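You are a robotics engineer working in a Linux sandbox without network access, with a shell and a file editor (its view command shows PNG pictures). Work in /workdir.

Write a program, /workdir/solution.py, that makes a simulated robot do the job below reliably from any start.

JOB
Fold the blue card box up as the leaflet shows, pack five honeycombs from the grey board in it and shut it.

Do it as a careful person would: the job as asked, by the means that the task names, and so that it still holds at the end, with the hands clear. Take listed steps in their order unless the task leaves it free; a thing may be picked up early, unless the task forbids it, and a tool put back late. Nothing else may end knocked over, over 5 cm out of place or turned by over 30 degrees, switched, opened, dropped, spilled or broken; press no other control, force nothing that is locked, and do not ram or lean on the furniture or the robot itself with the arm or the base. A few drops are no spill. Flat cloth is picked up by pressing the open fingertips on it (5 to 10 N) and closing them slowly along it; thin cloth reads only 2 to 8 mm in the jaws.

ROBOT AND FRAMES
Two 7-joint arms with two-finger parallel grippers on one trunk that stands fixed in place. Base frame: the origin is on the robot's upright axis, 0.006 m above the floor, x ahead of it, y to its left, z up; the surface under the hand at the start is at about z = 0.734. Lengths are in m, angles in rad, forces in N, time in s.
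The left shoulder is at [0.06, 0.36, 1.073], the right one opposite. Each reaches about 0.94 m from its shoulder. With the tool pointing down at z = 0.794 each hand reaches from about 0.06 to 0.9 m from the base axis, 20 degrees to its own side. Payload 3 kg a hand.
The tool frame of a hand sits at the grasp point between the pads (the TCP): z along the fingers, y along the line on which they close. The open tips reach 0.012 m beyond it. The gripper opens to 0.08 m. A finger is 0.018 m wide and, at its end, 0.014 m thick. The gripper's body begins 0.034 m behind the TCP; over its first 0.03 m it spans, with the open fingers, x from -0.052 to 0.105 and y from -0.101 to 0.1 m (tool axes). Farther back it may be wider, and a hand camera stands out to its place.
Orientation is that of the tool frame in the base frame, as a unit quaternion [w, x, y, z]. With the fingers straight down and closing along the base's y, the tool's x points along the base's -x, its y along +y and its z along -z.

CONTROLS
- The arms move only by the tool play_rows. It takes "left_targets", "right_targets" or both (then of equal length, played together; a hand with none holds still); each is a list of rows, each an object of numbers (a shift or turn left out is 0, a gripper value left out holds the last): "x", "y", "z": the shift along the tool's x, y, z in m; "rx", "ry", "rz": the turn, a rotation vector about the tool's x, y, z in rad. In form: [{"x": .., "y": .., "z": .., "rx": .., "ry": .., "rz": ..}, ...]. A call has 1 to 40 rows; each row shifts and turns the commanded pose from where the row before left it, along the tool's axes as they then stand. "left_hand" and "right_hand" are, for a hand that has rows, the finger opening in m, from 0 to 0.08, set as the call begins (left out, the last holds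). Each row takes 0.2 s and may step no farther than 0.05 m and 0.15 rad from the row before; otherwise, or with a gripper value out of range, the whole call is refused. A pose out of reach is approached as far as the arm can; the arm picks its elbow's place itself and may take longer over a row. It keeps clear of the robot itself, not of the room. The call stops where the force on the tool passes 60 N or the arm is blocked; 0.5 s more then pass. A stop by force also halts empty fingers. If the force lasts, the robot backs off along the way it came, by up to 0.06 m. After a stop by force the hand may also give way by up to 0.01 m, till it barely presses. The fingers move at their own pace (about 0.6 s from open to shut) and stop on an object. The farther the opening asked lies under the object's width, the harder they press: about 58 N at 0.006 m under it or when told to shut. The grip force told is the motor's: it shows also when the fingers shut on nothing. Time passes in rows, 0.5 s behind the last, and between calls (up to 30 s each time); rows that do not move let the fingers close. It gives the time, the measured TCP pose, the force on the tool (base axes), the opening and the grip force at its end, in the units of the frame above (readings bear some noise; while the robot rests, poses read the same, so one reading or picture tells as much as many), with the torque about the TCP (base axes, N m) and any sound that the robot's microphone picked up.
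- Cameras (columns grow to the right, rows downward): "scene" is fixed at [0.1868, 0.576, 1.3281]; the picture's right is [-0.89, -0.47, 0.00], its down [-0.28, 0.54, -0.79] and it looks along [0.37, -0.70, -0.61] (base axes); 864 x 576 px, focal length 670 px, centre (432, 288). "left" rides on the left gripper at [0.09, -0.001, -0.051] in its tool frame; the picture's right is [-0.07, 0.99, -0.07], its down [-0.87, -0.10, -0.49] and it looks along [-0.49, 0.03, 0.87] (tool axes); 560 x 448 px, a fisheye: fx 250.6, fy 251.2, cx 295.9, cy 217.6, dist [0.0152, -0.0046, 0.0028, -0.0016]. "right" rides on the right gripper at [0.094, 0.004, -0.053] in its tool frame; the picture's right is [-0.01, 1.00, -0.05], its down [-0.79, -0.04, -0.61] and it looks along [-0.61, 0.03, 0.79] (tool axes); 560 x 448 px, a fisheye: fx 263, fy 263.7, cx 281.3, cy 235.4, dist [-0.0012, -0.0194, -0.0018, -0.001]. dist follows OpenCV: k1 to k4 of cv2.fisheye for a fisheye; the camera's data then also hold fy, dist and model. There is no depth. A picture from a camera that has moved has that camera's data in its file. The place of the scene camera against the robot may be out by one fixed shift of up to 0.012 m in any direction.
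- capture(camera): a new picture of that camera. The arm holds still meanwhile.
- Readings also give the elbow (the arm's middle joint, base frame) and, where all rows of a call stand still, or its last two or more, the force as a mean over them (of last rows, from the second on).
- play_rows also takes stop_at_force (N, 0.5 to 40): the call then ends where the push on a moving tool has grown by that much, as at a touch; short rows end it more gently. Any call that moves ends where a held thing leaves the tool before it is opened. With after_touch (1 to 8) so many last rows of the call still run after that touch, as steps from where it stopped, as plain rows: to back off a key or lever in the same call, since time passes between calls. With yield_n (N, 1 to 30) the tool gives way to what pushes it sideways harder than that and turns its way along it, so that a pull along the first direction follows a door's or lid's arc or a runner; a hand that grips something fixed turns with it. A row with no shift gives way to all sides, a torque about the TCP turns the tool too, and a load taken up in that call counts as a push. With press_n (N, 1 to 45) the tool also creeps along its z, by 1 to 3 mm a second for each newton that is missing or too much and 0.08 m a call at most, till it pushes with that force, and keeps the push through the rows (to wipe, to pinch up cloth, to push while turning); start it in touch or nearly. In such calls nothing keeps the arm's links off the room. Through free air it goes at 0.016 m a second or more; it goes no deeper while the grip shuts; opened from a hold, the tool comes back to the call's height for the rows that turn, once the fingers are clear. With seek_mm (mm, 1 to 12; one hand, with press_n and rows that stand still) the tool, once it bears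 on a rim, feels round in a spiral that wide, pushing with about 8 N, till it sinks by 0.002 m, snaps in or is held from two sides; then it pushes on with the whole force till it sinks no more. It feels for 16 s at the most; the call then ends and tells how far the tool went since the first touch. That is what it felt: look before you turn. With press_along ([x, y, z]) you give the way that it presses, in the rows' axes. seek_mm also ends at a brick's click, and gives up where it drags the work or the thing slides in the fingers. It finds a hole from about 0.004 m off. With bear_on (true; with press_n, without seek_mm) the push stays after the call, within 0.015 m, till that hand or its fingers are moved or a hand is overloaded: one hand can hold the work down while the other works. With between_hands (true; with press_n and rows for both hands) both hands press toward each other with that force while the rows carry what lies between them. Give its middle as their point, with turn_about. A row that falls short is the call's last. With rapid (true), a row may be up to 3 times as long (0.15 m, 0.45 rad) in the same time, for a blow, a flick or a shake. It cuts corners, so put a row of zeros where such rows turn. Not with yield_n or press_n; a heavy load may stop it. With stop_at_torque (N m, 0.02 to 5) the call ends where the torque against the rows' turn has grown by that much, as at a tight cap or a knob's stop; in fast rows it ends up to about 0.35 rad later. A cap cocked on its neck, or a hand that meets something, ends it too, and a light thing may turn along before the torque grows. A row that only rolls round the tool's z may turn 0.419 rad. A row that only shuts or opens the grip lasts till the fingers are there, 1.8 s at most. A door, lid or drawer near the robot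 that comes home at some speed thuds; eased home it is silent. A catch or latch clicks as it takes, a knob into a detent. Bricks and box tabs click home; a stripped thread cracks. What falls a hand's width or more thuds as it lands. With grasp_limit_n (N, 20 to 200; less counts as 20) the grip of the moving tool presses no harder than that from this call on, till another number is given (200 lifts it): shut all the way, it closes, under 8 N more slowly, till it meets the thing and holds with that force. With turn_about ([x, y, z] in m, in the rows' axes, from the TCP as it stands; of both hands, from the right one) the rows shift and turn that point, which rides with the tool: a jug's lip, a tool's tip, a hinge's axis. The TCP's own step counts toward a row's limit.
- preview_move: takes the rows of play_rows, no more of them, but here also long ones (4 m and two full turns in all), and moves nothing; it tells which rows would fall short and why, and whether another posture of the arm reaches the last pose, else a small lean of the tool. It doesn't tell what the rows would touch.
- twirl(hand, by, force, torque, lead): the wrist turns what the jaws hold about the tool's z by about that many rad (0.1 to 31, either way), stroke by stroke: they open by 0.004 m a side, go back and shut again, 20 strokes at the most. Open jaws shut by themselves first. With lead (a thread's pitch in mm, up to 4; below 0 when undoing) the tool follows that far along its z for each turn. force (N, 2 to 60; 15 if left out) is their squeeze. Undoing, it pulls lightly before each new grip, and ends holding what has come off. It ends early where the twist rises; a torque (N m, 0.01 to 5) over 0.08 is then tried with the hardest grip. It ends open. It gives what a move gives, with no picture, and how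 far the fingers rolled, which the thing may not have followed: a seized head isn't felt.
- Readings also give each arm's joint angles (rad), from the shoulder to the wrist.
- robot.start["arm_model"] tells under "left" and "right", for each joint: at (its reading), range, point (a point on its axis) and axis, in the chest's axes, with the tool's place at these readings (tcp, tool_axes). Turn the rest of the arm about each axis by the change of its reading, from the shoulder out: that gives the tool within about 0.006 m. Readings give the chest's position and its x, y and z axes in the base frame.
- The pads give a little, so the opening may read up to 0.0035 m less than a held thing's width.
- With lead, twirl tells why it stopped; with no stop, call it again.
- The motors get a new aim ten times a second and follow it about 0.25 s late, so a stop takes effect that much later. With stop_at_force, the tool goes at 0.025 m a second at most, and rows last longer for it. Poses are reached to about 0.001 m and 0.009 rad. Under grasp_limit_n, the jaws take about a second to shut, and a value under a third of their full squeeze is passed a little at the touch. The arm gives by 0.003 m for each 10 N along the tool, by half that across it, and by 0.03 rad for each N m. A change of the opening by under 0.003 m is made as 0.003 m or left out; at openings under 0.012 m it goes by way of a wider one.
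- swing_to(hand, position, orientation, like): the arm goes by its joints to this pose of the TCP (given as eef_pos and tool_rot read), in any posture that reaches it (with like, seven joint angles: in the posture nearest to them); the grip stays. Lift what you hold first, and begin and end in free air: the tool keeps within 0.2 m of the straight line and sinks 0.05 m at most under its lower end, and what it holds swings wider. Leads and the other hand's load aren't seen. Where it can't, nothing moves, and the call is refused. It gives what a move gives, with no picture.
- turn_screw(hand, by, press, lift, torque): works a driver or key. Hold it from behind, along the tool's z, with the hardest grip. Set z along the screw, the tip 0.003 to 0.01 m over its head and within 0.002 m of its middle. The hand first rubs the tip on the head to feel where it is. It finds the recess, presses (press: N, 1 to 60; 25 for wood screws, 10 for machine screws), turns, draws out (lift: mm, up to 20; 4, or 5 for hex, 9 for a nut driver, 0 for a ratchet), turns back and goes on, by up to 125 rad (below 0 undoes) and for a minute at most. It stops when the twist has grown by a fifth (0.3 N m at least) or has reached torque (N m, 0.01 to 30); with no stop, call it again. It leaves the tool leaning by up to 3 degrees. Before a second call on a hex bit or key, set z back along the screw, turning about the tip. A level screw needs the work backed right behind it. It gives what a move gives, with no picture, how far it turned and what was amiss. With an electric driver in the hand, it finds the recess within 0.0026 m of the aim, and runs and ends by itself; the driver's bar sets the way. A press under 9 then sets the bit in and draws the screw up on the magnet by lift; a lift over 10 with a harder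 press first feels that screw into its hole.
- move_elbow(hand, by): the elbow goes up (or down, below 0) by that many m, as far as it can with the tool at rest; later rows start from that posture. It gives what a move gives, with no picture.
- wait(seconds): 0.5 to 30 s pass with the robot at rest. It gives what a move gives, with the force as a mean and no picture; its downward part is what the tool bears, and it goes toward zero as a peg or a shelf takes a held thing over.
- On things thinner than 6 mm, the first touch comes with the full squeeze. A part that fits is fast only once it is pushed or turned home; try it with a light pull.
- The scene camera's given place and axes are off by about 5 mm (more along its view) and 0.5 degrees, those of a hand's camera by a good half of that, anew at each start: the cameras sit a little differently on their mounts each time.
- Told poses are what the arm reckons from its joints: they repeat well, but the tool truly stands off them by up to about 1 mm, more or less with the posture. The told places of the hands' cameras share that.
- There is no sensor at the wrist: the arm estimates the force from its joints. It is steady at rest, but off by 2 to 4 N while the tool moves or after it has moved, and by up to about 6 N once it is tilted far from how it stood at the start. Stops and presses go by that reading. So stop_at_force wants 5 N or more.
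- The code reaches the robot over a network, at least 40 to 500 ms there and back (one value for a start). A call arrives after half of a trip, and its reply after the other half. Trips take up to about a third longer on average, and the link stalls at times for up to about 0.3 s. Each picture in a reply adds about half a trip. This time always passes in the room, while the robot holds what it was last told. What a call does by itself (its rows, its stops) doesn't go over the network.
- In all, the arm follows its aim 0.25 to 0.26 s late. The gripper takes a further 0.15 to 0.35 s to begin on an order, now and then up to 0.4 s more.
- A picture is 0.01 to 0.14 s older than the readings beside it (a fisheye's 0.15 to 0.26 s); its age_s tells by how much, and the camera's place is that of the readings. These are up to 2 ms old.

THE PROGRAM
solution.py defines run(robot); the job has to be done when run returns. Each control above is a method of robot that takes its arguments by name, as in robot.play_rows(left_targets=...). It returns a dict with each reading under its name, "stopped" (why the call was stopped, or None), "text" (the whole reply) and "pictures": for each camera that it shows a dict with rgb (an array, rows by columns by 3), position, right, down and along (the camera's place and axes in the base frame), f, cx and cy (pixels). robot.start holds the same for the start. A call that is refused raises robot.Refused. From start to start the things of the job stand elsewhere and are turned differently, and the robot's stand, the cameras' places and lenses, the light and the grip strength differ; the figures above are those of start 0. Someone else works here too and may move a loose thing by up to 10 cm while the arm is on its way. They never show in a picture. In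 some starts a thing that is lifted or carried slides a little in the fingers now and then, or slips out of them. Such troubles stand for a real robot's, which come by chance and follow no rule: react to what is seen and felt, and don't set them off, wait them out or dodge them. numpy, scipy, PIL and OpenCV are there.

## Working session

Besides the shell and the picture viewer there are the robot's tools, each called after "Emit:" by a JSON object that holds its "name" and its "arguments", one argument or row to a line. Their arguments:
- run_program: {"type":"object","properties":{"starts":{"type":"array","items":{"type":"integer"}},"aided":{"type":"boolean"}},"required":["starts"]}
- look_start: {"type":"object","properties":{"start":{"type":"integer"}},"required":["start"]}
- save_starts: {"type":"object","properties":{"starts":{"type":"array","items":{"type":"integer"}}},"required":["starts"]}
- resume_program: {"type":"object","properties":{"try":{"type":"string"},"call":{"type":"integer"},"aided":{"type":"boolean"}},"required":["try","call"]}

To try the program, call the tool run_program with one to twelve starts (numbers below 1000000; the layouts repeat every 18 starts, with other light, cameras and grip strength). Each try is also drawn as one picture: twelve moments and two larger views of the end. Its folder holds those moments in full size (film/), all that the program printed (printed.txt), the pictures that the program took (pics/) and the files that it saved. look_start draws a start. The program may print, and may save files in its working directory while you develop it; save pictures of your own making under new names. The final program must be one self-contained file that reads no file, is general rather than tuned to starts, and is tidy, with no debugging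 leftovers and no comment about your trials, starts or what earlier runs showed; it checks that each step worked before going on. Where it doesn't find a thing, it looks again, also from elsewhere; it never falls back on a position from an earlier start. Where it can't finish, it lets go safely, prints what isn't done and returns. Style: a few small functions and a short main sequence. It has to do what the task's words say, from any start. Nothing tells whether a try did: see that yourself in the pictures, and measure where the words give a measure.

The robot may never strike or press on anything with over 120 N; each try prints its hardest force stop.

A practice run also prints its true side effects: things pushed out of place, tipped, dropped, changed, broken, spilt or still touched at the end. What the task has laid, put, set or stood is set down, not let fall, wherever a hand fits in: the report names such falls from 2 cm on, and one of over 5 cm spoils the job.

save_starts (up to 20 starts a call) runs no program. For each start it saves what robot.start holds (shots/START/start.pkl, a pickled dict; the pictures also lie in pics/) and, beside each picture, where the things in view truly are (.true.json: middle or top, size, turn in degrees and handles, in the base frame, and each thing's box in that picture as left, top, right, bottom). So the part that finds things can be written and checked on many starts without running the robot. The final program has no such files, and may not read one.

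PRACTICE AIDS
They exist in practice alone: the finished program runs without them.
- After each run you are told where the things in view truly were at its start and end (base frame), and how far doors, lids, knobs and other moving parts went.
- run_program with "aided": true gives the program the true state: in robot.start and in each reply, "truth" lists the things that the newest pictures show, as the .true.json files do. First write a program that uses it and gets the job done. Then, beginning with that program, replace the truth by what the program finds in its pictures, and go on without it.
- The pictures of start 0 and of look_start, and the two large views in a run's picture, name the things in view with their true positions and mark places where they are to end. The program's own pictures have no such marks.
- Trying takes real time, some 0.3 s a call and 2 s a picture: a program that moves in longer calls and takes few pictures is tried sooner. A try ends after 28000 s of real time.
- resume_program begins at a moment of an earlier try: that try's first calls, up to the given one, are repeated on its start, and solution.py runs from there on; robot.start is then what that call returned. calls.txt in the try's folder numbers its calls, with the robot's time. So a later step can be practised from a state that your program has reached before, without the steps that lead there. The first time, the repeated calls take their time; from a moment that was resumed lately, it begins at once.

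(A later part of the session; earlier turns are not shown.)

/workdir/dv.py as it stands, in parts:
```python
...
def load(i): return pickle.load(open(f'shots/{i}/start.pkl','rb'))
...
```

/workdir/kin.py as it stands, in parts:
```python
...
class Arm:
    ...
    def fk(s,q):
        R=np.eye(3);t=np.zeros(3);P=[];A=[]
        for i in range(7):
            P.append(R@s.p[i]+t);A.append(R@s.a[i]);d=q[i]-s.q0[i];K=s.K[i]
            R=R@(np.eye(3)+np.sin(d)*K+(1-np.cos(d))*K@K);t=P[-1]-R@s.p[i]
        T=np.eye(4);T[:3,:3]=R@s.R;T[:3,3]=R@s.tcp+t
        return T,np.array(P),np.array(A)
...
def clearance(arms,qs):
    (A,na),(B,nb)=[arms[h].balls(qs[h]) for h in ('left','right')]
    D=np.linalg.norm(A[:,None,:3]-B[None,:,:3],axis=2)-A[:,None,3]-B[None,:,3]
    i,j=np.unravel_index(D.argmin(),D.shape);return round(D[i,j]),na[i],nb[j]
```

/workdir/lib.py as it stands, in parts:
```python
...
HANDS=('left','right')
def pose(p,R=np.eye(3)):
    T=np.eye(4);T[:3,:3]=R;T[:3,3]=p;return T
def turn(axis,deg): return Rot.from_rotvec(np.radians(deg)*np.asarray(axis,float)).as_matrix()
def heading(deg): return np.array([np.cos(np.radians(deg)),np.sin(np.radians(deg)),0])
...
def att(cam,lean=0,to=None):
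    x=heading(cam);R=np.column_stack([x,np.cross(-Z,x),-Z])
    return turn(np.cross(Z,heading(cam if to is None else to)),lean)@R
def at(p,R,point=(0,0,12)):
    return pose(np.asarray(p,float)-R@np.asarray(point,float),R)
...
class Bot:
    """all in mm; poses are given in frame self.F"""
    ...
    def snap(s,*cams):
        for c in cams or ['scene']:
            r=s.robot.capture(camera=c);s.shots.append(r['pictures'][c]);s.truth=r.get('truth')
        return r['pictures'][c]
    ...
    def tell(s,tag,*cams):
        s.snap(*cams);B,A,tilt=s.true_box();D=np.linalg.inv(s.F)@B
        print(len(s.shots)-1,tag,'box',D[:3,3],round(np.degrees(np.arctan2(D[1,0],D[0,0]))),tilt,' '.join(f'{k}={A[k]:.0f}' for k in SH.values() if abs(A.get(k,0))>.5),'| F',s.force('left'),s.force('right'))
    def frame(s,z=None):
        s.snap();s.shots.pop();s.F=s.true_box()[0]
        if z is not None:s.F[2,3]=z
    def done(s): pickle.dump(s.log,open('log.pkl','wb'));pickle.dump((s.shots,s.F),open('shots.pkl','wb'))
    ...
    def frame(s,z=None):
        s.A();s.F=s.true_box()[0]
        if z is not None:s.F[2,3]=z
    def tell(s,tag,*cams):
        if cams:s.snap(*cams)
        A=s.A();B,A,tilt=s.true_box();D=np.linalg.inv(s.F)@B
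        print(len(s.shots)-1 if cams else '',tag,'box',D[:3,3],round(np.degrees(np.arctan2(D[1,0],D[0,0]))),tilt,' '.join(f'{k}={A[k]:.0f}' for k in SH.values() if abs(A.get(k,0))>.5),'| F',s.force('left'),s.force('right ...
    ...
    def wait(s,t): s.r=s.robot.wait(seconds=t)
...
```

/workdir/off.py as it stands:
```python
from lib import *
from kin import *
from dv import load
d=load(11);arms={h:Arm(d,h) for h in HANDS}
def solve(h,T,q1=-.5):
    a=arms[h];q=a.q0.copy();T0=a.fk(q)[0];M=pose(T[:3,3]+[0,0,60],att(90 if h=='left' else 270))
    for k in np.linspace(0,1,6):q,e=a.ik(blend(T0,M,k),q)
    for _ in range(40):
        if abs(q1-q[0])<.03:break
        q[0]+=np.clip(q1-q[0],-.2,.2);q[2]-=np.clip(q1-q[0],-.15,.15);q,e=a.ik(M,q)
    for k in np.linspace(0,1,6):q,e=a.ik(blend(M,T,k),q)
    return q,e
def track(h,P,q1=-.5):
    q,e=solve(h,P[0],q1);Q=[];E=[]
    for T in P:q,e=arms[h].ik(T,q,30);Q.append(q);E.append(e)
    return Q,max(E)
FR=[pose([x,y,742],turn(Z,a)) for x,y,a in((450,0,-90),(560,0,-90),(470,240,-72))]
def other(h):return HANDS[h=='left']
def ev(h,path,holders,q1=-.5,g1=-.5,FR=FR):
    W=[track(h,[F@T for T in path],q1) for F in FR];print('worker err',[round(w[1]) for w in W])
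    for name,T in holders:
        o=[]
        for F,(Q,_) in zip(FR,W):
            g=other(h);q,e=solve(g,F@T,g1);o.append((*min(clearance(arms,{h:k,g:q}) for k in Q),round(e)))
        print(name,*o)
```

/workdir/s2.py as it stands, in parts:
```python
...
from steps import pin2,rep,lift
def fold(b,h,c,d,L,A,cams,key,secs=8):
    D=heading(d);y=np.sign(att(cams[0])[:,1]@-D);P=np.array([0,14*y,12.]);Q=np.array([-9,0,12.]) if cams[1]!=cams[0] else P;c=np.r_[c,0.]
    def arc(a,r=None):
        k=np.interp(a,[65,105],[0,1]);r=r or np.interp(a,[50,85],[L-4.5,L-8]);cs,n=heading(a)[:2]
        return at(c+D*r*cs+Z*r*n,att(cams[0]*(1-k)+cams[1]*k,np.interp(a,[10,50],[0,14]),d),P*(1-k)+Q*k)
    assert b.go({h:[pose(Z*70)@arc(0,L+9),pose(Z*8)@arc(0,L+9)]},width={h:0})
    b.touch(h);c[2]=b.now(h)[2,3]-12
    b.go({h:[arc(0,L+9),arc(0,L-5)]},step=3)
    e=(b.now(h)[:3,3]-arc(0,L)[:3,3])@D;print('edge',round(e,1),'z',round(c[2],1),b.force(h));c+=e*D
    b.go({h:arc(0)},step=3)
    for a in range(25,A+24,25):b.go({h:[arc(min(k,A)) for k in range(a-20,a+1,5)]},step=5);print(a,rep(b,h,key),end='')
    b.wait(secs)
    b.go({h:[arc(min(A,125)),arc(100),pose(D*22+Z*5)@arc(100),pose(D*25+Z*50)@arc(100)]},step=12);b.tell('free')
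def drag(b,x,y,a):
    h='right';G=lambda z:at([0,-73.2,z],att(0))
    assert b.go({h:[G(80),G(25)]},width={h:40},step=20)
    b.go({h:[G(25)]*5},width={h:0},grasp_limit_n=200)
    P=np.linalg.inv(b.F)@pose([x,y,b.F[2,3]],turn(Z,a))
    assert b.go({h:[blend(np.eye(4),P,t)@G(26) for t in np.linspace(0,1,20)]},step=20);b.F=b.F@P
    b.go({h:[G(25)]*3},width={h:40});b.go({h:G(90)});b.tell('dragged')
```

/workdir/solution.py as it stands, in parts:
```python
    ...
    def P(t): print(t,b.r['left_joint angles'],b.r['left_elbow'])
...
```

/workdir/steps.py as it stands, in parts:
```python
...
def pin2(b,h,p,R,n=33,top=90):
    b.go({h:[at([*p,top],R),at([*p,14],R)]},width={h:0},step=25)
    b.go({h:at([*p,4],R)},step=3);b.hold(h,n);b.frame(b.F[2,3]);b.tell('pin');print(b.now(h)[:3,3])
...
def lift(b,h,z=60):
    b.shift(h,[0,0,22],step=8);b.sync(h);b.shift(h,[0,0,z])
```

Emit:
{"name": "resume_program", "arguments": {
  "try": "036_start11",
  "call": 172,
  "aided": true
}}

```text
start 11: the program ran to its end; ended at 398 s after 14 calls; force stops 0; side effects: none; picture: runs/037_start11/film.png
truly, at the start (base frame, m): blue card box middle [0.438, 0.039, 0.744], turned -85.0 degrees; honeycomb middle [0.52, -0.158, 0.771], turned -161.0 degrees; blue card box inside top [0.44, 0.039, 0.746], turned -85.0 degrees; honeycomb middle [0.473, -0.211, 0.771], turned -80.0 degrees; honeycomb middle [0.615, -0.244, 0.771], turned -127.0 degrees; honeycomb middle [0.526, -0.228, 0.771], turned -164.0 degrees; honeycomb middle [0.57, -0.295, 0.771], turned 159.0 degrees; blue card box left back ear middle [0.528, 0.15, 0.744], turned to 0.0 degrees (shut 90.0, open 0.0); blue card box back wall middle [0.537, 0.047, 0.744], turned to -0.0 degrees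 (shut 90.0, open 0.0); blue card box left lid wing middle [0.626, 0.148, 0.744], turned to 0.0 degrees (shut 90.0, open 0.0); blue card box lid middle [0.631, 0.054, 0.744], turned to 0.0 degrees (shut 90.0, open 0.0); blue card box left side middle [0.43, 0.142, 0.744], turned to 0.0 degrees (shut 90.0, open 0.0); blue card box right back ear middle [0.545, -0.057, 0.744], turned to 0.0 degrees (shut 90.0, open 0.0); blue card box right lid wing middle [0.641, -0.039, 0.744], turned to 0.0 degrees (shut 90.0, open 0.0); blue card box lid flap middle [0.72, 0.061, 0.744], turned to 0.0 degrees (shut 90.0, open 0.0); blue card box right side middle [0.447, -0.065, 0.744], turned to 0.0 degrees (shut 90.0, open 0.0)
truly, at the end (base frame, m): blue card box middle [0.488, 0.095, 0.744], turned 10.0 degrees; honeycomb middle [0.52, -0.158, 0.771], turned -161.0 degrees; blue card box inside top [0.488, 0.097, 0.746], turned 10.0 degrees; honeycomb middle [0.473, -0.211, 0.771], turned -80.0 degrees; honeycomb middle [0.526, -0.228, 0.771], turned -164.0 degrees; honeycomb middle [0.57, -0.295, 0.771], turned 159.0 degrees; blue card box wall top middle [0.501, 0.023, 0.79], turned to 84.7 degrees (shut 90.0, open 0.0); blue card box right lid wing middle [0.528, 0.302, 0.761], turned to 90.9 degrees (shut 90.0, open 0.0); blue card box inner wall middle [0.5, 0.027, 0.768], turned to 94.3 degrees (shut 90.0, open 0.0); blue card box front wall middle [0.502, 0.02, 0.767], turned to 89.4 degrees (shut 90.0, open 0.0); blue card box right side middle [0.568, 0.11, 0.767], turned to 89.6 degrees (shut 90.0, open 0.0); blue card box left side middle [0.408, 0.081, 0.767], turned to 89.6 degrees (shut 90.0, open 0.0); blue card box lid flap middle [0.437, 0.373, 0.744],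 turned to 0.1 degrees (shut 90.0, open 0.0); blue card box lid middle [0.453, 0.285, 0.744], turned to 0.0 degrees (shut 90.0, open 0.0); blue card box right back ear middle [0.53, 0.182, 0.767], turned to 80.4 degrees (shut 90.0, open 0.0); blue card box left back ear middle [0.419, 0.16, 0.767], turned to 84.7 degrees (shut 90.0, open 0.0)
truly, parts that move: blue card box left back ear turns from 90 (shut) to 0 (open) degrees: 0 at the start, 0 to 84.7 on the way, 84.7 at the end; blue card box back wall turns from 90 (shut) to 0 (open) degrees: -0 at the start, -0.1 to -0 on the way, -0 at the end; blue card box left lid wing turns from 90 (shut) to 0 (open) degrees: 0 at the start, 0 to 0.2 on the way, 0.2 at the end; blue card box lid turns from 90 (shut) to 0 (open) degrees: 0 at the start, 0 to 0.1 on the way, 0 at the end; blue card box left side turns from 90 (shut) to 0 (open) degrees: 0 at the start, 0 to 89.6 on the way, 89.6 at the end; blue card box right back ear turns from 90 (shut) to 0 (open) degrees: 0 at the start, 0 to 80.4 on the way, 80.4 at the end; blue card box right lid wing turns from 90 (shut) to 0 (open) degrees: 0 at the start, 0 to 153 on the way, 90.9 at the end; blue card box lid flap turns from 90 (shut) to 0 (open) degrees: 0 at the start, 0 to 0.1 on the way, 0.1 at the end
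0 [-1.176, 0.977, 1.223, 2.138, -0.967, 1.162, -0.754] [0.238, 0.5871, 1.226]
[ 60. 236.  82.] [-1.356, 0.848, 1.262, 2.456, -1.255, 0.853, -0.532] [0.191, 0.5911, 1.2631]
      pred [-1.35, 0.85, 1.26, 2.45, -1.24, 0.86, -0.54]
[  0. 236.  82.] [-1.489, 0.784, 1.335, 2.634, -1.295, 0.796, -0.461] [0.1599, 0.5892, 1.2829]
      pred [-1.49, 0.79, 1.34, 2.63, -1.29, 0.8, -0.47]
[-60. 236.  82.] [-1.635, 0.721, 1.428, 2.805, -1.339, 0.737, -0.394] [0.128, 0.5818, 1.303]
      pred [-1.64, 0.74, 1.43, 2.8, -1.34, 0.75, -0.4]
  extra {'left hand out of reach, approached as far as the arm can': "row 1 (row 1: the arm would meet the robot's body; short by 0.035 m and 0.0 rad)"}
[-100.  236.   82.] [-1.649, 0.731, 1.436, 2.817, -1.347, 0.747, -0.389] [0.124, 0.5849, 1.301]
      pred [-1.75, 0.7, 1.5, 2.91, -1.37, 0.72, -0.35]
  extra {'left hand out of reach, approached as far as the arm can': "row 1 (row 1: the arm would meet the robot's body; short by 0.037 m and 0.0 rad)"}
[-138.  236.   82.] [-1.649, 0.731, 1.436, 2.815, -1.347, 0.747, -0.389] [0.124, 0.5849, 1.301]
      pred [-1.86, 0.71, 1.58, 3.02, -1.42, 0.72, -0.31]
  extra {'left hand out of reach, approached as far as the arm can': "row 1 (row 1: the arm would meet the robot's body; short by 0.03 m and 0.0 rad)"}
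[-138.  236.   22.] [-1.648, 0.73, 1.433, 2.819, -1.353, 0.745, -0.384] [0.1249, 0.585, 1.301]
      pred [-1.48, 0.74, 1.13, 2.91, -1.74, 0.66, -0.08]
  extra {'left hand out of reach, approached as far as the arm can': "row 1 (row 1: the arm would meet the robot's body; short by 0.025 m and 0.122 rad)"}
[-112.9  236.    61.6] [-1.648, 0.73, 1.433, 2.819, -1.353, 0.745, -0.384] [0.1249, 0.585, 1.301]
      pred [-1.68, 0.65, 1.38, 2.97, -1.95, 0.62, 0.11]
[  0. 320. 102.] [-1.813, 0.78, 1.449, 2.679, -1.236, 0.829, -0.71] [0.084, 0.6019, 1.291]
      pred [-1.81, 0.78, 1.45, 2.68, -1.24, 0.83, -0.71]
[  0. 320. 102.] [-1.765, 0.511, 1.422, 2.707, -1.004, 0.607, 0.728] [0.108, 0.5381, 1.3431]
      pred [-1.77, 0.52, 1.42, 2.71, -1.03, 0.62, 0.74]
[  0. 320. 102.] [-1.834, 0.956, 1.468, 2.669, -1.342, 0.988, -2.243] [0.071, 0.6359, 1.2482]
      pred [-1.84, 0.97, 1.47, 2.67, -1.35, 1.0, -2.23]
[120. 236.  82.] [-1.225, 0.909, 1.199, 2.264, -1.197, 0.915, -0.613] [0.223, 0.5861, 1.2431]
      pred [-1.23, 0.91, 1.2, 2.26, -1.2, 0.91, -0.62]
```

```bash
cd /workdir && cat runs/037_start11/printed.txt | tail -24 | head -12
```

```text
[  0. 236.  82.] [-1.489, 0.784, 1.335, 2.634, -1.295, 0.796, -0.461] [0.1599, 0.5892, 1.2829]
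      pred [-1.49, 0.79, 1.34, 2.63, -1.29, 0.8, -0.47]
[-60. 236.  82.] [-1.635, 0.721, 1.428, 2.805, -1.339, 0.737, -0.394] [0.128, 0.5818, 1.303]
      pred [-1.64, 0.74, 1.43, 2.8, -1.34, 0.75, -0.4]
  extra {'left hand out of reach, approached as far as the arm can': "row 1 (row 1: the arm would meet the robot's body; short by 0.035 m and 0.0 rad)"}
[-100.  236.   82.] [-1.649, 0.731, 1.436, 2.817, -1.347, 0.747, -0.389] [0.124, 0.5849, 1.301]
      pred [-1.75, 0.7, 1.5, 2.91, -1.37, 0.72, -0.35]
  extra {'left hand out of reach, approached as far as the arm can': "row 1 (row 1: the arm would meet the robot's body; short by 0.037 m and 0.0 rad)"}
[-138.  236.   82.] [-1.649, 0.731, 1.436, 2.815, -1.347, 0.747, -0.389] [0.124, 0.5849, 1.301]
      pred [-1.86, 0.71, 1.58, 3.02, -1.42, 0.72, -0.31]
  extra {'left hand out of reach, approached as far as the arm can': "row 1 (row 1: the arm would meet the robot's body; short by 0.03 m and 0.0 rad)"}
[-138.  236.   22.] [-1.648, 0.73, 1.433, 2.819, -1.353, 0.745, -0.384] [0.1249, 0.585, 1.301]
```

```bash
cd /workdir; cat > t9.py <<'E'
from off import *
import glob
for f in ['022','027','034','035','037']:
  L=pickle.load(open(f'runs/{f}_start11/log.pkl','rb'))
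  for h in HANDS:
    o=[]
    for r,a in L[::max(1,len(L)//9)]:
        q=r[h+'_joint angles'];T,P,A=arms[h].fk(q);S,E,W=P[0],P[3],P[4];n=(W-S)/np.linalg.norm(W-S);up=Z-n*n[2];up/=np.linalg.norm(up);side=np.cross(up,n)*(1 if h=='left' else -1)
        o.append((round(np.degrees(np.arctan2((E-S)@side,(E-S)@up))),round(np.linalg.norm(W-S)),round(q[3],2),round(q[5],1)))
    print(f,h,*o)
E
python3 t9.py
```

```text
022 left (60, 496, 2.09, 1.0) (56, 385, 2.49, 1.0) (57, 387, 2.48, 0.8) (57, 435, 2.32, 0.7) (57, 435, 2.32, 0.7) (55, 379, 2.51, 0.8) (64, 489, 2.12, 0.9) (54, 308, 2.74, 0.7) (64, 479, 2.16, 0.9)
022 right (57, 348, 2.61, 0.9) (64, 527, 1.97, 0.9) (64, 523, 1.99, 0.9) (63, 503, 2.07, 0.8) (67, 578, 1.75, 1.0) (56, 406, 2.42, 0.8) (61, 521, 2.0, 0.8) (59, 466, 2.21, 0.9) (45, 423, 2.37, 0.8)
027 left (57, 433, 2.33, 1.1) (63, 475, 2.18, 0.9) (62, 475, 2.17, 0.9) (62, 475, 2.17, 0.9) (62, 475, 2.17, 0.9) (62, 475, 2.17, 0.9) (62, 475, 2.17, 0.9) (62, 475, 2.17, 0.9) (63, 474, 2.18, 0.9) (56, 443, 2.29, 1.1) (56, 443, 2.29, 1.1)
027 right (52, 381, 2.5, 1.0) (52, 381, 2.5, 1.0) (52, 431, 2.33, 0.9) (44, 414, 2.4, 0.8) (46, 444, 2.29, 0.8) (46, 463, 2.22, 0.8) (47, 465, 2.21, 0.8) (47, 468, 2.2, 0.8) (55, 495, 2.1, 0.8) (56, 497, 2.09, 0.8) (55, 484, 2.14, 0.9)
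034 left (59, 579, 1.74, 0.9) (59, 579, 1.74, 0.9) (58, 579, 1.74, 0.9) (58, 579, 1.74, 0.9) (58, 579, 1.74, 0.9) (58, 579, 1.74, 0.9) (58, 579, 1.74, 0.9) (58, 579, 1.74, 0.9) (58, 579, 1.74, 0.9) (58, 579, 1.74, 0.9) (58, 575, 1.76, 0.9)
034 right (50, 524, 1.99, 1.2) (50, 524, 1.99, 1.2) (51, 509, 2.04, 0.9) (51, 509, 2.04, 0.9) (51, 509, 2.04, 0.9) (51, 503, 2.07, 1.0) (51, 516, 2.02, 1.0) (51, 516, 2.02, 1.0) (51, 516, 2.02, 1.0) (51, 517, 2.01, 1.0) (51, 511, 2.04, 1.0)
035 left (58, 553, 1.86, 1.0) (58, 587, 1.71, 0.9) (58, 587, 1.71, 0.8) (58, 573, 1.77, 0.9) (40, 571, 1.78, 0.8) (53, 571, 1.78, 0.8) (59, 562, 1.82, 0.9) (56, 550, 1.87, 0.8) (56, 550, 1.87, 0.8) (56, 550, 1.87, 0.8)
035 right (60, 634, 1.45, 1.1) (45, 658, 1.31, 1.0) (62, 660, 1.29, 1.0) (62, 645, 1.39, 1.0) (61, 671, 1.21, 1.0) (60, 671, 1.21, 1.0) (60, 668, 1.23, 1.0) (58, 631, 1.48, 1.1) (-156, 719, 0.44, 1.3) (-158, 719, 0.46, 1.3)
037 left (51, 486, 2.14, 1.2) (51, 486, 2.14, 1.2) (51, 485, 2.14, 1.2) (46, 396, 2.46, 0.9) (44, 342, 2.63, 0.8) (41, 288, 2.81, 0.7) (42, 284, 2.82, 0.7) (42, 285, 2.81, 0.7) (42, 283, 2.82, 0.7) (42, 283, 2.82, 0.7) (44, 328, 2.68, 0.8) (29, 319, 2.71, 0.6) (54, 331, 2.67, 1.0) (48, 451, 2.26, 0.9)
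037 right (52, 608, 1.6, 0.7) (52, 595, 1.67, 0.7) (48, 533, 1.95, 1.1) (48, 534, 1.94, 1.1) (48, 534, 1.94, 1.1) (48, 534, 1.94, 1.1) (48, 534, 1.94, 1.1) (48, 534, 1.94, 1.1) (48, 534, 1.94, 1.1) (48, 534, 1.94, 1.1) (48, 534, 1.94, 1.1) (48, 534, 1.94, 1.1) (48, 534, 1.94, 1.1) (48, 534, 1.94, 1.1)
```

```bash
cd /workdir && cat > ana.py <<'E'
from lib import *
U=lambda v:v/np.linalg.norm(v,axis=-1,keepdims=True)
dot=lambda a,b:(a*b).sum(-1,keepdims=True)
def arm(h,T,sw=50):
    g=1 if h=='left' else -1;S=np.array([60,360*g,1073.]);t=lambda *p:T[:,:3,:3]@np.array(p,float)+T[:,:3,3];z=T[:,:3,2];P=t(0,0,-207);E=S+0*P
    for _ in range(8):
        o=U(E-P-z*dot(E-P,z));W=P+88*o;d=np.linalg.norm(W-S,axis=1,keepdims=True);n=(W-S)/d;up=U(Z-n*n[:,2:]);side=np.cross(up,n)*g
        a=(326.6**2-392.8**2+d*d)/(2*d);r=np.sqrt(np.maximum(326.6**2-a*a,0));k=up*np.cos(np.radians(sw))+side*np.sin(np.radians(sw));E=S+n*a+k*r
        El=E;f=U(W-E);E=E+82*U(k-f*dot(k,f))
    f=U(W-E);y=np.cross(z,o)*-g
    y=y*np.sign(dot(y,-side))if 0 else y
    C=[(W-384*f,W-215*f,58,3),(W-190*f+55*y,W+90*y,38,5),(W-10*y,W+85*y,52,3),(W,P,48,3),(t(0,0,-250),t(0,0,-135),47,4),(t(0,62,-125),t(0,62,-125),34,1),(t(0,-74,-88),t(0,74,-88),33,7),(t(0,-82,-55),t(0,82,-55),22,8),(t(60,0,-80),t(102,0,-62),24,2),(t(0,0,-25),t(0,0,0),20,2)]
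    B=np.stack([a+(b-a)*k for a,b,r,n in C for k in np.linspace(0,1,n)],1);R=np.array([r for a,b,r,n in C for k in range(n)])
    x=T[:,:3,0];q7=np.degrees(np.arctan2(dot(np.cross(-o,x),-z)*g,dot(-o,x)))[:,0]  # camera vs forearm heading, + = own side
    m7=np.abs((q7+45+180)%360-180)-17
    return B.astype(np.float32),R.astype(np.float32),np.minimum(d[:,0]-295,690-d[:,0]),m7
def margin(FR,h,path,hold,sw=50):
    g=HANDS[h=='left'];B,R,m,m7=arm(g,FR@hold,sw);c=np.full(len(FR),999.)
    for T in path:
        A,_,n,n7=arm(h,FR@T,sw);m=np.minimum(m,n);m7=np.minimum(m7,n7)
        D=np.sqrt(np.maximum((A*A).sum(-1)[:,:,None]+(B*B).sum(-1)[:,None]-2*A@B.transpose(0,2,1),0));c=np.minimum(c,(D-R-R[:,None]).min((1,2)))
    return np.stack([c,m,m7],1)
def frames(L): return np.array([pose([x,y,742],turn(Z,a)) for x,y,a in L])
def arcs(c,d,L,A,cams,lean=14):
    D=heading(d);y=np.sign(att(cams[0])[:,1]@-D);P=np.array([0,14*y,12.]);Q=np.array([-9,0,12.]) if cams[1]!=cams[0] else P;c=np.r_[c,0.]
    def arc(a,r=None):
        k=np.interp(a,[65,105],[0,1]);r=r or np.interp(a,[50,85],[L-4.5,L-8]);cs,n=heading(a)[:2]
        return at(c+D*r*cs+Z*r*n,att(cams[0]*(1-k)+cams[1]*k,np.interp(a,[10,50],[0,lean]),d),P*(1-k)+Q*k)
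    return [arc(0,L+9)]+[arc(a) for a in (40,65,80,105,A)]
if __name__=='__main__':
    FR=frames(((490,100,0),(490,100,15),(450,200,20),(600,50,10),(520,0,10)))
    for T in at([0,149,3],att(270,10)),at([-30,149,3],att(270,18,240)):print(margin(FR,'left',arcs((77.2,236),0,37.3,150,(90,90)),T).T)
E
python3 ana.py
```

```text
[[ 23.1  35.9  35.9  36.   36. ]
 [ 39.6  58.5   8.2  23.3 103.2]
 [129.  140.9 146.7 151.7 137.9]]
[[ 50.7  50.7  50.7  50.7  50.7]
 [ 73.4  98.2  50.   67.7 141.2]
 [111.2 124.4 130.5 136.9 120.8]]
```

```bash
cd /workdir && cat > t10.py <<'E'
from off import *
import ana
o=[]
for f in ['022','027','034','035']:
  L=pickle.load(open(f'runs/{f}_start11/log.pkl','rb'))
  for r,a in L[::4]:
    q={h:r[h+'_joint angles'] for h in HANDS};c=clearance(arms,q)
    if c[0]<60:o.append((c[0],round(ana.margin(np.eye(4)[None],'left',[arms['left'].fk(q['left'])[0]],arms['right'].fk(q['right'])[0])[0,0]),c[1],c[2]))
print(*o)
E
python3 t10.py
cat > t11.py <<'E'
from ana import *
X=np.arange(400,661,30);Y=np.arange(-40,321,40);YAW=[-100,-80,-60,-40,-20,0,20]
G=[(x,y,a) for a in YAW for y in Y for x in X];FR=frames(G)
out=lambda s:270+90*s
H={-1:'left',1:'right'}
def ear(s,e,cam,lean=14):
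    R=att(cam,lean)
    def arc(a,z=14):
        c,n=heading(a)[:2];r=np.interp(a,[10,95],[50,39]);return at([s*(85-r*n),e*(73.3+r*c),z],R)
    return [arc(a) for a in (-45,0,50,100)]
def front(s):
    W=33;P=np.array([0,-s*(14+W/2),12.]);R=lambda l,o=10:turn([0,1,0],s*o)@att(out(s),l,270);Q=np.array([0,-s*W/2,12.])
    def arc(a):
        r=91;c,n=heading(a)[:2];k=np.interp(a,[5,50],[0,1]);return at([0,-76.5-r*c,r*n],R(20*k,10*k),P)
    return [arc(0),arc(50),arc(90),at([0,-36,68],R(20),P),at([0,-46,48],R(20),Q),at([0,-48.5,14],R(0),Q)]
V={}
for s in -1,1:
    n='LR'[s>0]
    V[n+'S']=[(H[s],arcs((81.5*s,-s*d),out(s),45,150,(c,c+(out(s)-c+180)%360-180)),at([-s*40,s*d,3],att(out(-s),12))) for d,c in((0,270),(40,180+90*s),(-40,180-90*s))]
    for e in -1,1:
        V[n+'FB'[e>0]+'E']=[(H[s],ear(s,e,out(s)+25*s*e),at([-s*40,-e*d,3],att(out(-s),12))) for d in (0,40)]+[(H[-e],ear(s,e,out(s)+k*s*e),at([-s*40,-e*40,3],att(out(-s)+j*s*e,12))) for k,j in((25,0),(65,45),(90,90))]
    V[n+'W']=[('left',arcs((77.2*s,236),out(s),37.3,150,(90,90)),at([-12,150,3],att(270,18,t))) for t in (240,270,300)]+[(H[s],arcs((77.2*s,207-s*d),out(s),37.3,150,(c,c+(out(s)-c+180)%360-180)),at([-s*40,200+s*d,3],att(out(-s),12))) for d,c in((0,270),(35,180+90*s))]
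V['F']=[('right',front(1),at([-42,32,3],att(135,11))),('left',front(-1),at([42,32,3],att(45,11))),('right',front(-1),at([42,32,3],att(45,11)))]
V['FL']=[('left',arcs((0,264.5),90,37.5,120,(180,90)),at([-12,150,3],att(270,18,t))) for t in (240,270,300)]
M={k:np.array([margin(FR,*v) for v in vs]) for k,vs in V.items()}
pickle.dump((X,Y,YAW,M),open('M.pkl','wb'))
E
time python3 t11.py; cat > t12.py <<'E'
import pickle,numpy as np
X,Y,YAW,M=pickle.load(open('M.pkl','rb'))
S={k:np.minimum(np.minimum(m[...,0],m[...,1]),m[...,2]*3) for k,m in M.items()}
def show(t,s):
    print(t);s=s.reshape(len(YAW),len(Y),len(X))
    for i in range(len(X))[::-1]:print(X[i],'  '.join(''.join('.' if v<0 else str(min(9,int(v//10))) for v in s[a,::-1,i]) for a in range(len(YAW))))
print(YAW,Y[::-1])
P1='LS RS LBE RBE LFE RFE F'.split();P2='LW RW FL'.split()
show('P1 best',np.min([S[k].max(0) for k in P1],0));show('P2 best',np.min([S[k].max(0) for k in P2],0))
show('P1 fixed diag',np.min([S[k][i] for k,i in zip(P1,(1,1,1,3,3,1,0))],0));show('P1 fixed old',np.min([S[k][i] for k,i in zip(P1,(1,1,1,1,1,1,0))],0))
E
python3 t12.py
```

```text
(55, 55, 'hand', 'hand') (59, 59, 'hand', 'hand') (51, 51, 'l7', 'palm') (29, 29, 'hand', 'palm') (48, 48, 'l7', 'palm') (29, 29, 'l7', 'palm') (31, 31, 'l7', 'palm') (16, 16, 'hand', 'hand') (43, 37, 'wrist', 'hand') (46, 40, 'wrist', 'hand') (55, 55, 'hand', 'hand') (53, 53, 'hand', 'palm') (59, 59, 'hand', 'hand') (57, 57, 'palm', 'hand') (56, 66, 'l7', 'wrist') (56, 66, 'l7', 'wrist')
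[-100, -80, -60, -40, -20, 0, 20] [320 280 240 200 160 120  80  40   0 -40]
P1 best
640 ......0...  ..........  ..........  ..........  ..........  ..........  ..........
610 .....1110.  ........01  ..0.......  ....0.....  .......10.  ..........  ..........
580 ....111111  ......0111  ..0000...0  ...11110..  .....01111  ........01  ..........
550 ....011111  ...0011111  .011111.11  ..1111111.  ....011111  .......111  ..........
520 ....011111  ..0.111111  .011111111  .111111111  ...0111111  .....01111  ..........
490 ...0111111  .....01111  0111111110  0111111111  ....011111  ....011111  ..........
460 .....01111  .......111  011111110.  00.001111.  ......1111  ......0111  ..........
430 .......11.  ........11  0111111100  ......01..  ......0110  .......000  ..........
400 ..........  ..........  0....01110  .......0..  .......0..  ..........  ..........
P2 best
640 ..........  ..........  ..........  ..........  ..........  .......211  .....03444
610 ..........  ..........  ..........  ..........  ..........  ......1343  .....23455
580 ..........  ..........  ..........  ..........  ......00..  .....03455  ......0235
550 ..........  ..........  ..........  ..........  ......1111  .....23345  ........13
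520 ..........  ..........  ..........  ..........  .....11122  ....000123  .........1
490 ..........  ..........  .......110  .....00001  ....012223  ........01  ..........
460 ..........  ...010....  .....02343  ....000024  ....122233  .........0  ..........
430 ..000.....  ...11111..  .....24444  ....000244  ...0100112  ..........  ..........
400 .000110...  ..11222220  ....144444  ....002444  ...0.....0  ..........  ..........
P1 fixed diag
640 ..........  ..........  ..........  ..........  ..........  ..........  ..........
610 ..........  ..........  ..........  ..........  ..........  ..........  ..........
580 ..........  ..........  ..00......  ...110....  .....0111.  ........01  ..........
550 ..........  ..........  ..1111....  ..111110..  ....011111  .......111  ..........
520 ..........  ..........  .0111110..  .111111110  ...0111111  .....01111  ..........
490 ..........  ..........  .111000...  0111111111  ....011111  ......1111  ..........
460 ..........  ..........  .110......  00.001111.  ......1111  .......011  ..........
430 ..........  ..........  000.......  ......01..  .......010  ........0.  ..........
400 ..........  ..........  0.........  .......0..  ..........  ..........  ..........
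P1 fixed old
640 ..........  ..........  ..........  ..........  ..........  ..........  ..........
610 ........0.  ........01  ..........  ..........  ..........  ..........  ..........
580 ......0011  ......0111  .........0  ..........  ..........  ..........  ..........
550 .....01111  .....11111  ........11  ..........  ..........  ..........  ..........
520 ....011111  ....111111  ......0111  ........01  ..........  ..........  ..........
490 ...0111111  .....01111  ......1110  .......011  ..........  ..........  ..........
460 .....01111  .......11.  .......10.  ......111.  ..........  ..........  ..........
430 .......11.  ........1.  .......0..  ......00..  ..........  ..........  ..........
400 ..........  ..........  ..........  ..........  ..........  ..........  ..........
real	0m4.017s
user	0m3.444s
sys	0m0.738s
```

```bash
cd /workdir && cat > t13.py <<'E'
exec(open('t11.py').read().split('V={}')[0])
FR=frames([(x,y,a) for a in(-45,-25) for x,y in((490,60),(490,260),(540,240),(600,100))])
def e(t,h,path,hs):
    print(t,*[(p,margin(FR,h,path,at([*p[:2],3],att(*p[2:]))).min(0).round().tolist()) for p in hs],sep='\n   ')
for v,c in (0,270),(40,90),(55,90):e(('LS',v,c),'left',arcs((-81.5,v),180,45,150,(c,180)),[(40,-40,0,11),(45,-40,-30,11),(40,-50,-45,11)])
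for v,c in (0,270),(-40,270),(-55,270):e(('RS',v,c),'right',arcs((81.5,v),0,45,150,(c,360)),[(-40,40,180,11),(-50,50,150,18)])
for s,k in (-1,25),(-1,65),(1,65),(1,90),(1,115):e(('BE',s,k),'left',ear(s,1,out(s)+k*s),[(45,-40,-30,11),(40,-50,-45,11),(20,-55,-70,11)])
for s,k in (1,25),(1,65),(-1,65),(-1,90),(-1,115):e(('FE',s,k),'right',ear(s,-1,out(s)-k*s),[(-42,32,135,11),(-40,45,135,11),(-20,45,110,11)])
e('F','right',front(1),[(-42,32,135,11),(-40,45,135,11),(-20,45,110,11)])
E
python3 t13.py | paste -sd' ' | sed "s/ ('/\n('/g; s/  */ /g; s/\.0//g"
```

```text
('LS', 0, 270) ((40, -40, 0, 11), [40, -14, -17]) ((45, -40, -30, 11), [43, -14, -17]) ((40, -50, -45, 11), [28, -14, -17])
('LS', 40, 90) ((40, -40, 0, 11), [54, -1, 45]) ((45, -40, -30, 11), [67, -1, 45]) ((40, -50, -45, 11), [52, -1, 45])
('LS', 55, 90) ((40, -40, 0, 11), [55, 4, 47]) ((45, -40, -30, 11), [74, 4, 47]) ((40, -50, -45, 11), [62, 4, 47])
('RS', 0, 270) ((-40, 40, 180, 11), [39, -51, 50]) ((-50, 50, 150, 18), [69, -51, 80])
('RS', -40, 270) ((-40, 40, 180, 11), [54, -17, 50]) ((-50, 50, 150, 18), [88, -17, 80])
('RS', -55, 270) ((-40, 40, 180, 11), [55, -5, 50]) ((-50, 50, 150, 18), [96, -5, 80])
('BE', -1, 25) ((45, -40, -30, 11), [104, 27, 81]) ((40, -50, -45, 11), [95, 40, 81]) ((20, -55, -70, 11), [56, 40, 81])
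('BE', -1, 65) ((45, -40, -30, 11), [72, 27, 125]) ((40, -50, -45, 11), [96, 44, 125]) ((20, -55, -70, 11), [104, 53, 90])
('BE', 1, 65) ((45, -40, -30, 11), [-15, -23, 77]) ((40, -50, -45, 11), [5, -23, 77]) ((20, -55, -70, 11), [32, -23, 77])
('BE', 1, 90) ((45, -40, -30, 11), [11, -7, 103]) ((40, -50, -45, 11), [37, -7, 103]) ((20, -55, -70, 11), [40, -7, 90])
('BE', 1, 115) ((45, -40, -30, 11), [28, 13, 129]) ((40, -50, -45, 11), [43, 13, 125]) ((20, -55, -70, 11), [46, 13, 90])
('FE', 1, 25) ((-42, 32, 135, 11), [83, 48, 103]) ((-40, 45, 135, 11), [91, 48, 105]) ((-20, 45, 110, 11), [48, 48, 124])
('FE', 1, 65) ((-42, 32, 135, 11), [84, 72, 93]) ((-40, 45, 135, 11), [92, 72, 93]) ((-20, 45, 110, 11), [95, 72, 93])
('FE', -1, 65) ((-42, 32, 135, 11), [-12, 77, 16]) ((-40, 45, 135, 11), [1, 77, 16]) ((-20, 45, 110, 11), [20, 77, 16])
('FE', -1, 90) ((-42, 32, 135, 11), [19, 79, 42]) ((-40, 45, 135, 11), [32, 84, 42]) ((-20, 45, 110, 11), [38, 84, 42])
('FE', -1, 115) ((-42, 32, 135, 11), [39, 79, 71]) ((-40, 45, 135, 11), [50, 84, 71]) ((-20, 45, 110, 11), [46, 85, 71]) F ((-42, 32, 135, 11), [12, 46, 103]) ((-40, 45, 135, 11), [20, 46, 105]) ((-20, 45, 110, 11), [1, 46, 115])
```

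```bash
cd /workdir && cat > t14.py <<'E'
exec(open('t11.py').read().split('V={}')[0].replace('[-100,-80,-60,-40,-20,0,20]','[-55,-45,-35,-25,-15,-5,5,15]'))
def show(t,s):
    print(t);s=s.reshape(len(YAW),len(Y),len(X))
    for i in range(len(X))[::-1]:print(X[i],'  '.join(''.join('.' if v<0 else str(min(9,int(v//10))) for v in s[a,::-1,i]) for a in range(len(YAW))))
def ear2(s,e,W=42):
    R=att(90*e,10)
    def arc(a,z=11):
        c,n=heading(a)[:2];r=42;return at([s*(85-r*n-W/2),e*(73.3+r*c+9*n),z],R)
    return [arc(a) for a in (-40,0,50,100)]
HL,HR=at([-40,48,3],att(135,11)),at([40,-48,3],att(315,11));HR2=at([0,150,3],att(270,18,255))
P1={'LS':('left',arcs((-81.5,45),180,45,150,(90,180)),HR),'RS':('right',arcs((81.5,-45),0,45,150,(270,360)),HL),'LB':('left',ear2(-1,1),HR),'RB':('left',ear2(1,1),HR),'LF':('right',ear2(-1,-1),HL),'RF':('right',ear2(1,-1),HL),'F':('right',front(1),HL)}
P2={'LW':('left',arcs((-77.2,236),180,37.3,150,(90,90)),HR2),'RW':('left',arcs((77.2,236),0,37.3,150,(90,90)),HR2),'FL':('left',arcs((0,264.5),90,37.5,110,(180,90)),HR2)}
print(YAW,Y[::-1])
for P in P1,P2:
    M={k:margin(FR,*v) for k,v in P.items()};m=np.min(list(M.values()),0);r=np.minimum(m[:,1],m[:,2]*3)
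    show('reach',r);show('clear',np.where(r>0,m[:,0],-1));print({k:v[r>0].min(0).round().tolist() for k,v in M.items()})
E
python3 t14.py
```

```text
[-55, -45, -35, -25, -15, -5, 5, 15] [320 280 240 200 160 120  80  40   0 -40]
reach
640 ...0......  ....0.....  ......0...  .......0..  .........0  ..........  ..........  ..........
610 ..13210...  ...0221...  ....02210.  ......1220  .......012  .........0  ..........  ..........
580 .0354321..  ..0344320.  ...0245421  .....13543  ......1245  .......023  ........01  .........0
550 0257765310  .025776431  ..02467653  ...0245775  .....13567  ......1246  .......123  ........00
520 1478887642  0246678753  .024456764  ..02345776  ....135798  .....13565  ......1322  .......0..
490 2555567520  1333445531  .111234542  ..00123553  ....013576  ....013544  .....12211  ..........
460 333334530.  211112331.  0....02320  ......1331  ......1353  ......1433  .....01000  ..........
430 11001121..  .....011..  ......010.  .......11.  .......121  .......222  ......0...  ..........
400 ......0...  ..........  ..........  ..........  ........0.  .......010  ..........  ..........
clear
640 ...0......  ....2.....  ......2...  .......2..  .........2  ..........  ..........  ..........
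610 ..11111...  ...2222...  ....22222.  ......2222  .......222  .........2  ..........  ..........
580 .1112222..  ..2222222.  ...2222222  .....22222  ......2222  .......222  ........22  .........2
550 0112222222  .222222222  ..22222222  ...2222222  .....22222  ......2222  .......222  ........22
520 1122222222  2222222222  .222222222  ..22222222  ....222222  .....22222  ......2222  .......2..
490 1222222222  2222222222  .222222222  ..22222222  ....222222  ....222222  .....22222  ..........
460 122222222.  222222222.  2....22222  ......2222  ......2222  ......2222  .....22222  ..........
430 12222222..  .....222..  ......222.  .......22.  .......222  .......222  ......2...  ..........
400 ......2...  ..........  ..........  ..........  ........2.  .......222  ..........  ..........
{'LS': [23.0, 0.0, 0.0], 'RS': [28.0, 0.0, 53.0], 'LB': [49.0, 9.0, 88.0], 'RB': [8.0, 0.0, 91.0], 'LF': [8.0, 8.0, 27.0], 'RF': [45.0, 30.0, 37.0], 'F': [23.0, 1.0, 48.0]}
reach
640 ..........  ..........  ..........  ..........  ..........  .......0..  .......133  ......0357
610 ..........  ..........  ..........  ..........  ..........  .......221  ......1355  .....02568
580 ..........  ..........  ..........  ..........  ......0110  ......1454  .....02567  .....11245
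550 ..........  ..........  ..........  ......110.  ......2432  .....03567  .....11235  .......013
520 ..........  ..........  .....010..  .....03321  .....14665  .....22335  .......012  .........1
490 .....10...  .....120..  .....14321  .....24654  ....023445  ....000012  .........0  ..........
460 ....0321..  ....034320  ....035643  ....135566  ....111123  .........0  ..........  ..........
430 ....245320  ....247642  ....246676  ....222334  ...0.....1  ..........  ..........  ..........
400 ...0367642  ...0368875  ...0344456  ...0100012  ..........  ..........  ..........  ..........
clear
640 ..........  ..........  ..........  ..........  ..........  .......1..  .......444  ......4444
610 ..........  ..........  ..........  ..........  ..........  .......223  ......4444  .....44444
580 ..........  ..........  ..........  ..........  ......0011  ......2334  .....44444  .....44444
550 ..........  ..........  ..........  .......00.  ......1112  .....23344  .....44444  .......444
520 ..........  ..........  ..........  .....00000  .....11223  .....33444  .......444  .........4
490 ..........  ..........  .........0  .....00111  ....112233  ....334444  .........4  ..........
460 ..........  ..........  .......000  ....001112  ....122344  .........4  ..........  ..........
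430 ..........  ..........  .....00001  ....011222  ...1.....4  ..........  ..........  ..........
400 ..........  ........00  ....000111  ...0112233  ..........  ..........  ..........  ..........
{'LW': [49.0, 0.0, 53.0], 'RW': [-29.0, 0.0, 53.0], 'FL': [32.0, 0.0, 33.0]}
```

```bash
cd /workdir
cat >> s2.py <<'E'
def shut(b):
    ks='BW','LID','FLAP','LW','RW'
    A=lambda v,z,l:at([0,v,z],att(180,l,90),(0,-14,12))
    B=lambda v,z:at([0,v,z],att(270,15),(-9,0,12))
    def go(t,p,step=8):
        assert b.go(p,step=step,width={h:0 for h in p});b.tell(t)
    go('ready',{'left':[A(275,230,10),A(275,45,30)],'right':[B(-90,100),B(-90,25)]},25)
    go('stop',{'right':B(-79,25)})
    for v in 170,120,100,79:go(v,{'left':A(v,42,30)})
    for l in 21,12:go(l,{'left':A(79,40,l)})
    go('B off',{'right':[B(-120,30),B(-115,85)]},15)
    go('flat',{'left':A(79,39,0)});b.snap('right')
    def F(g,a=24): return B(76.5-143*heading(a)[0]-37.5*heading(g)[0]-1.5,46.5+143*heading(a)[1]-37.5*heading(g)[1]-9)
    for g in 30,50,70,90:go(g,{'right':[F(g-10),F(g)]},5)
    go('in',{'left':A(79,21,0),'right':B(-66,56)},3)
    go('in2',{'left':A(79,14,0),'right':B(-85,60)},3)
    go('down',{'left':A(79,3,0),'right':B(-100,90)},3)
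    go('off',{'left':[A(95,25,0),A(130,120,0)]},15)
    b.wait(20);b.tell('20s','right','scene')
E
sed -i 's/def fold(b,h,c,d,L,A,cams,key,secs=8):/def fold(b,h,c,d,L,A,cams,key,secs=8,o=9):/; s/L+9/L+o/g' s2.py
python3 - <<'E'
s=open('/workdir/s2.py').read()
s=s.replace("b.go({h:[arc(min(A,125)),arc(100),pose(D*22+Z*5)@arc(100),pose(D*25+Z*50)@arc(100)]},step=12)","b.go({h:[arc(A*.85),arc(A*.65),arc(A*.45),pose(D*15+Z*60)@arc(A*.45)]},step=12)")
open('/workdir/s2.py','w').write(s)
E
cat > solution.py <<'E'
import sys;sys.path.insert(0,'/workdir')
from s2 import *
def run(robot):
  b=Bot(robot);b.frame(743.2)
  try:
    b.go({'left':at([-250,50,150],att(180))})
    drag(b,530,110,-8);b.frame(743.2)
    pin2(b,'right',(0,153),att(270,18,255),42)
    fold(b,'left',(77.2,236),0,37.3,150,(90,90),'RW')
    fold(b,'left',(-77.2,236),180,37.3,150,(90,90),'LW')
    print('wings',b.r['t'])
    b.go({'left':at([0,320,90],att(90))})
    fold(b,'left',(0,264.5),90,37.5,110,(180,90),'FLAP',1)
    lift(b,'right');pin2(b,'right',(0,-42),att(270,4),30)
    fold(b,'left',(0,76.5),90,189.5,90,(180,90),'BW',8,32)
    lift(b,'right');b.tell('raised','right');print(b.r['t']);b.frame(743.2)
    shut(b)
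  finally:b.done()
E
```

```text
(no output)
```

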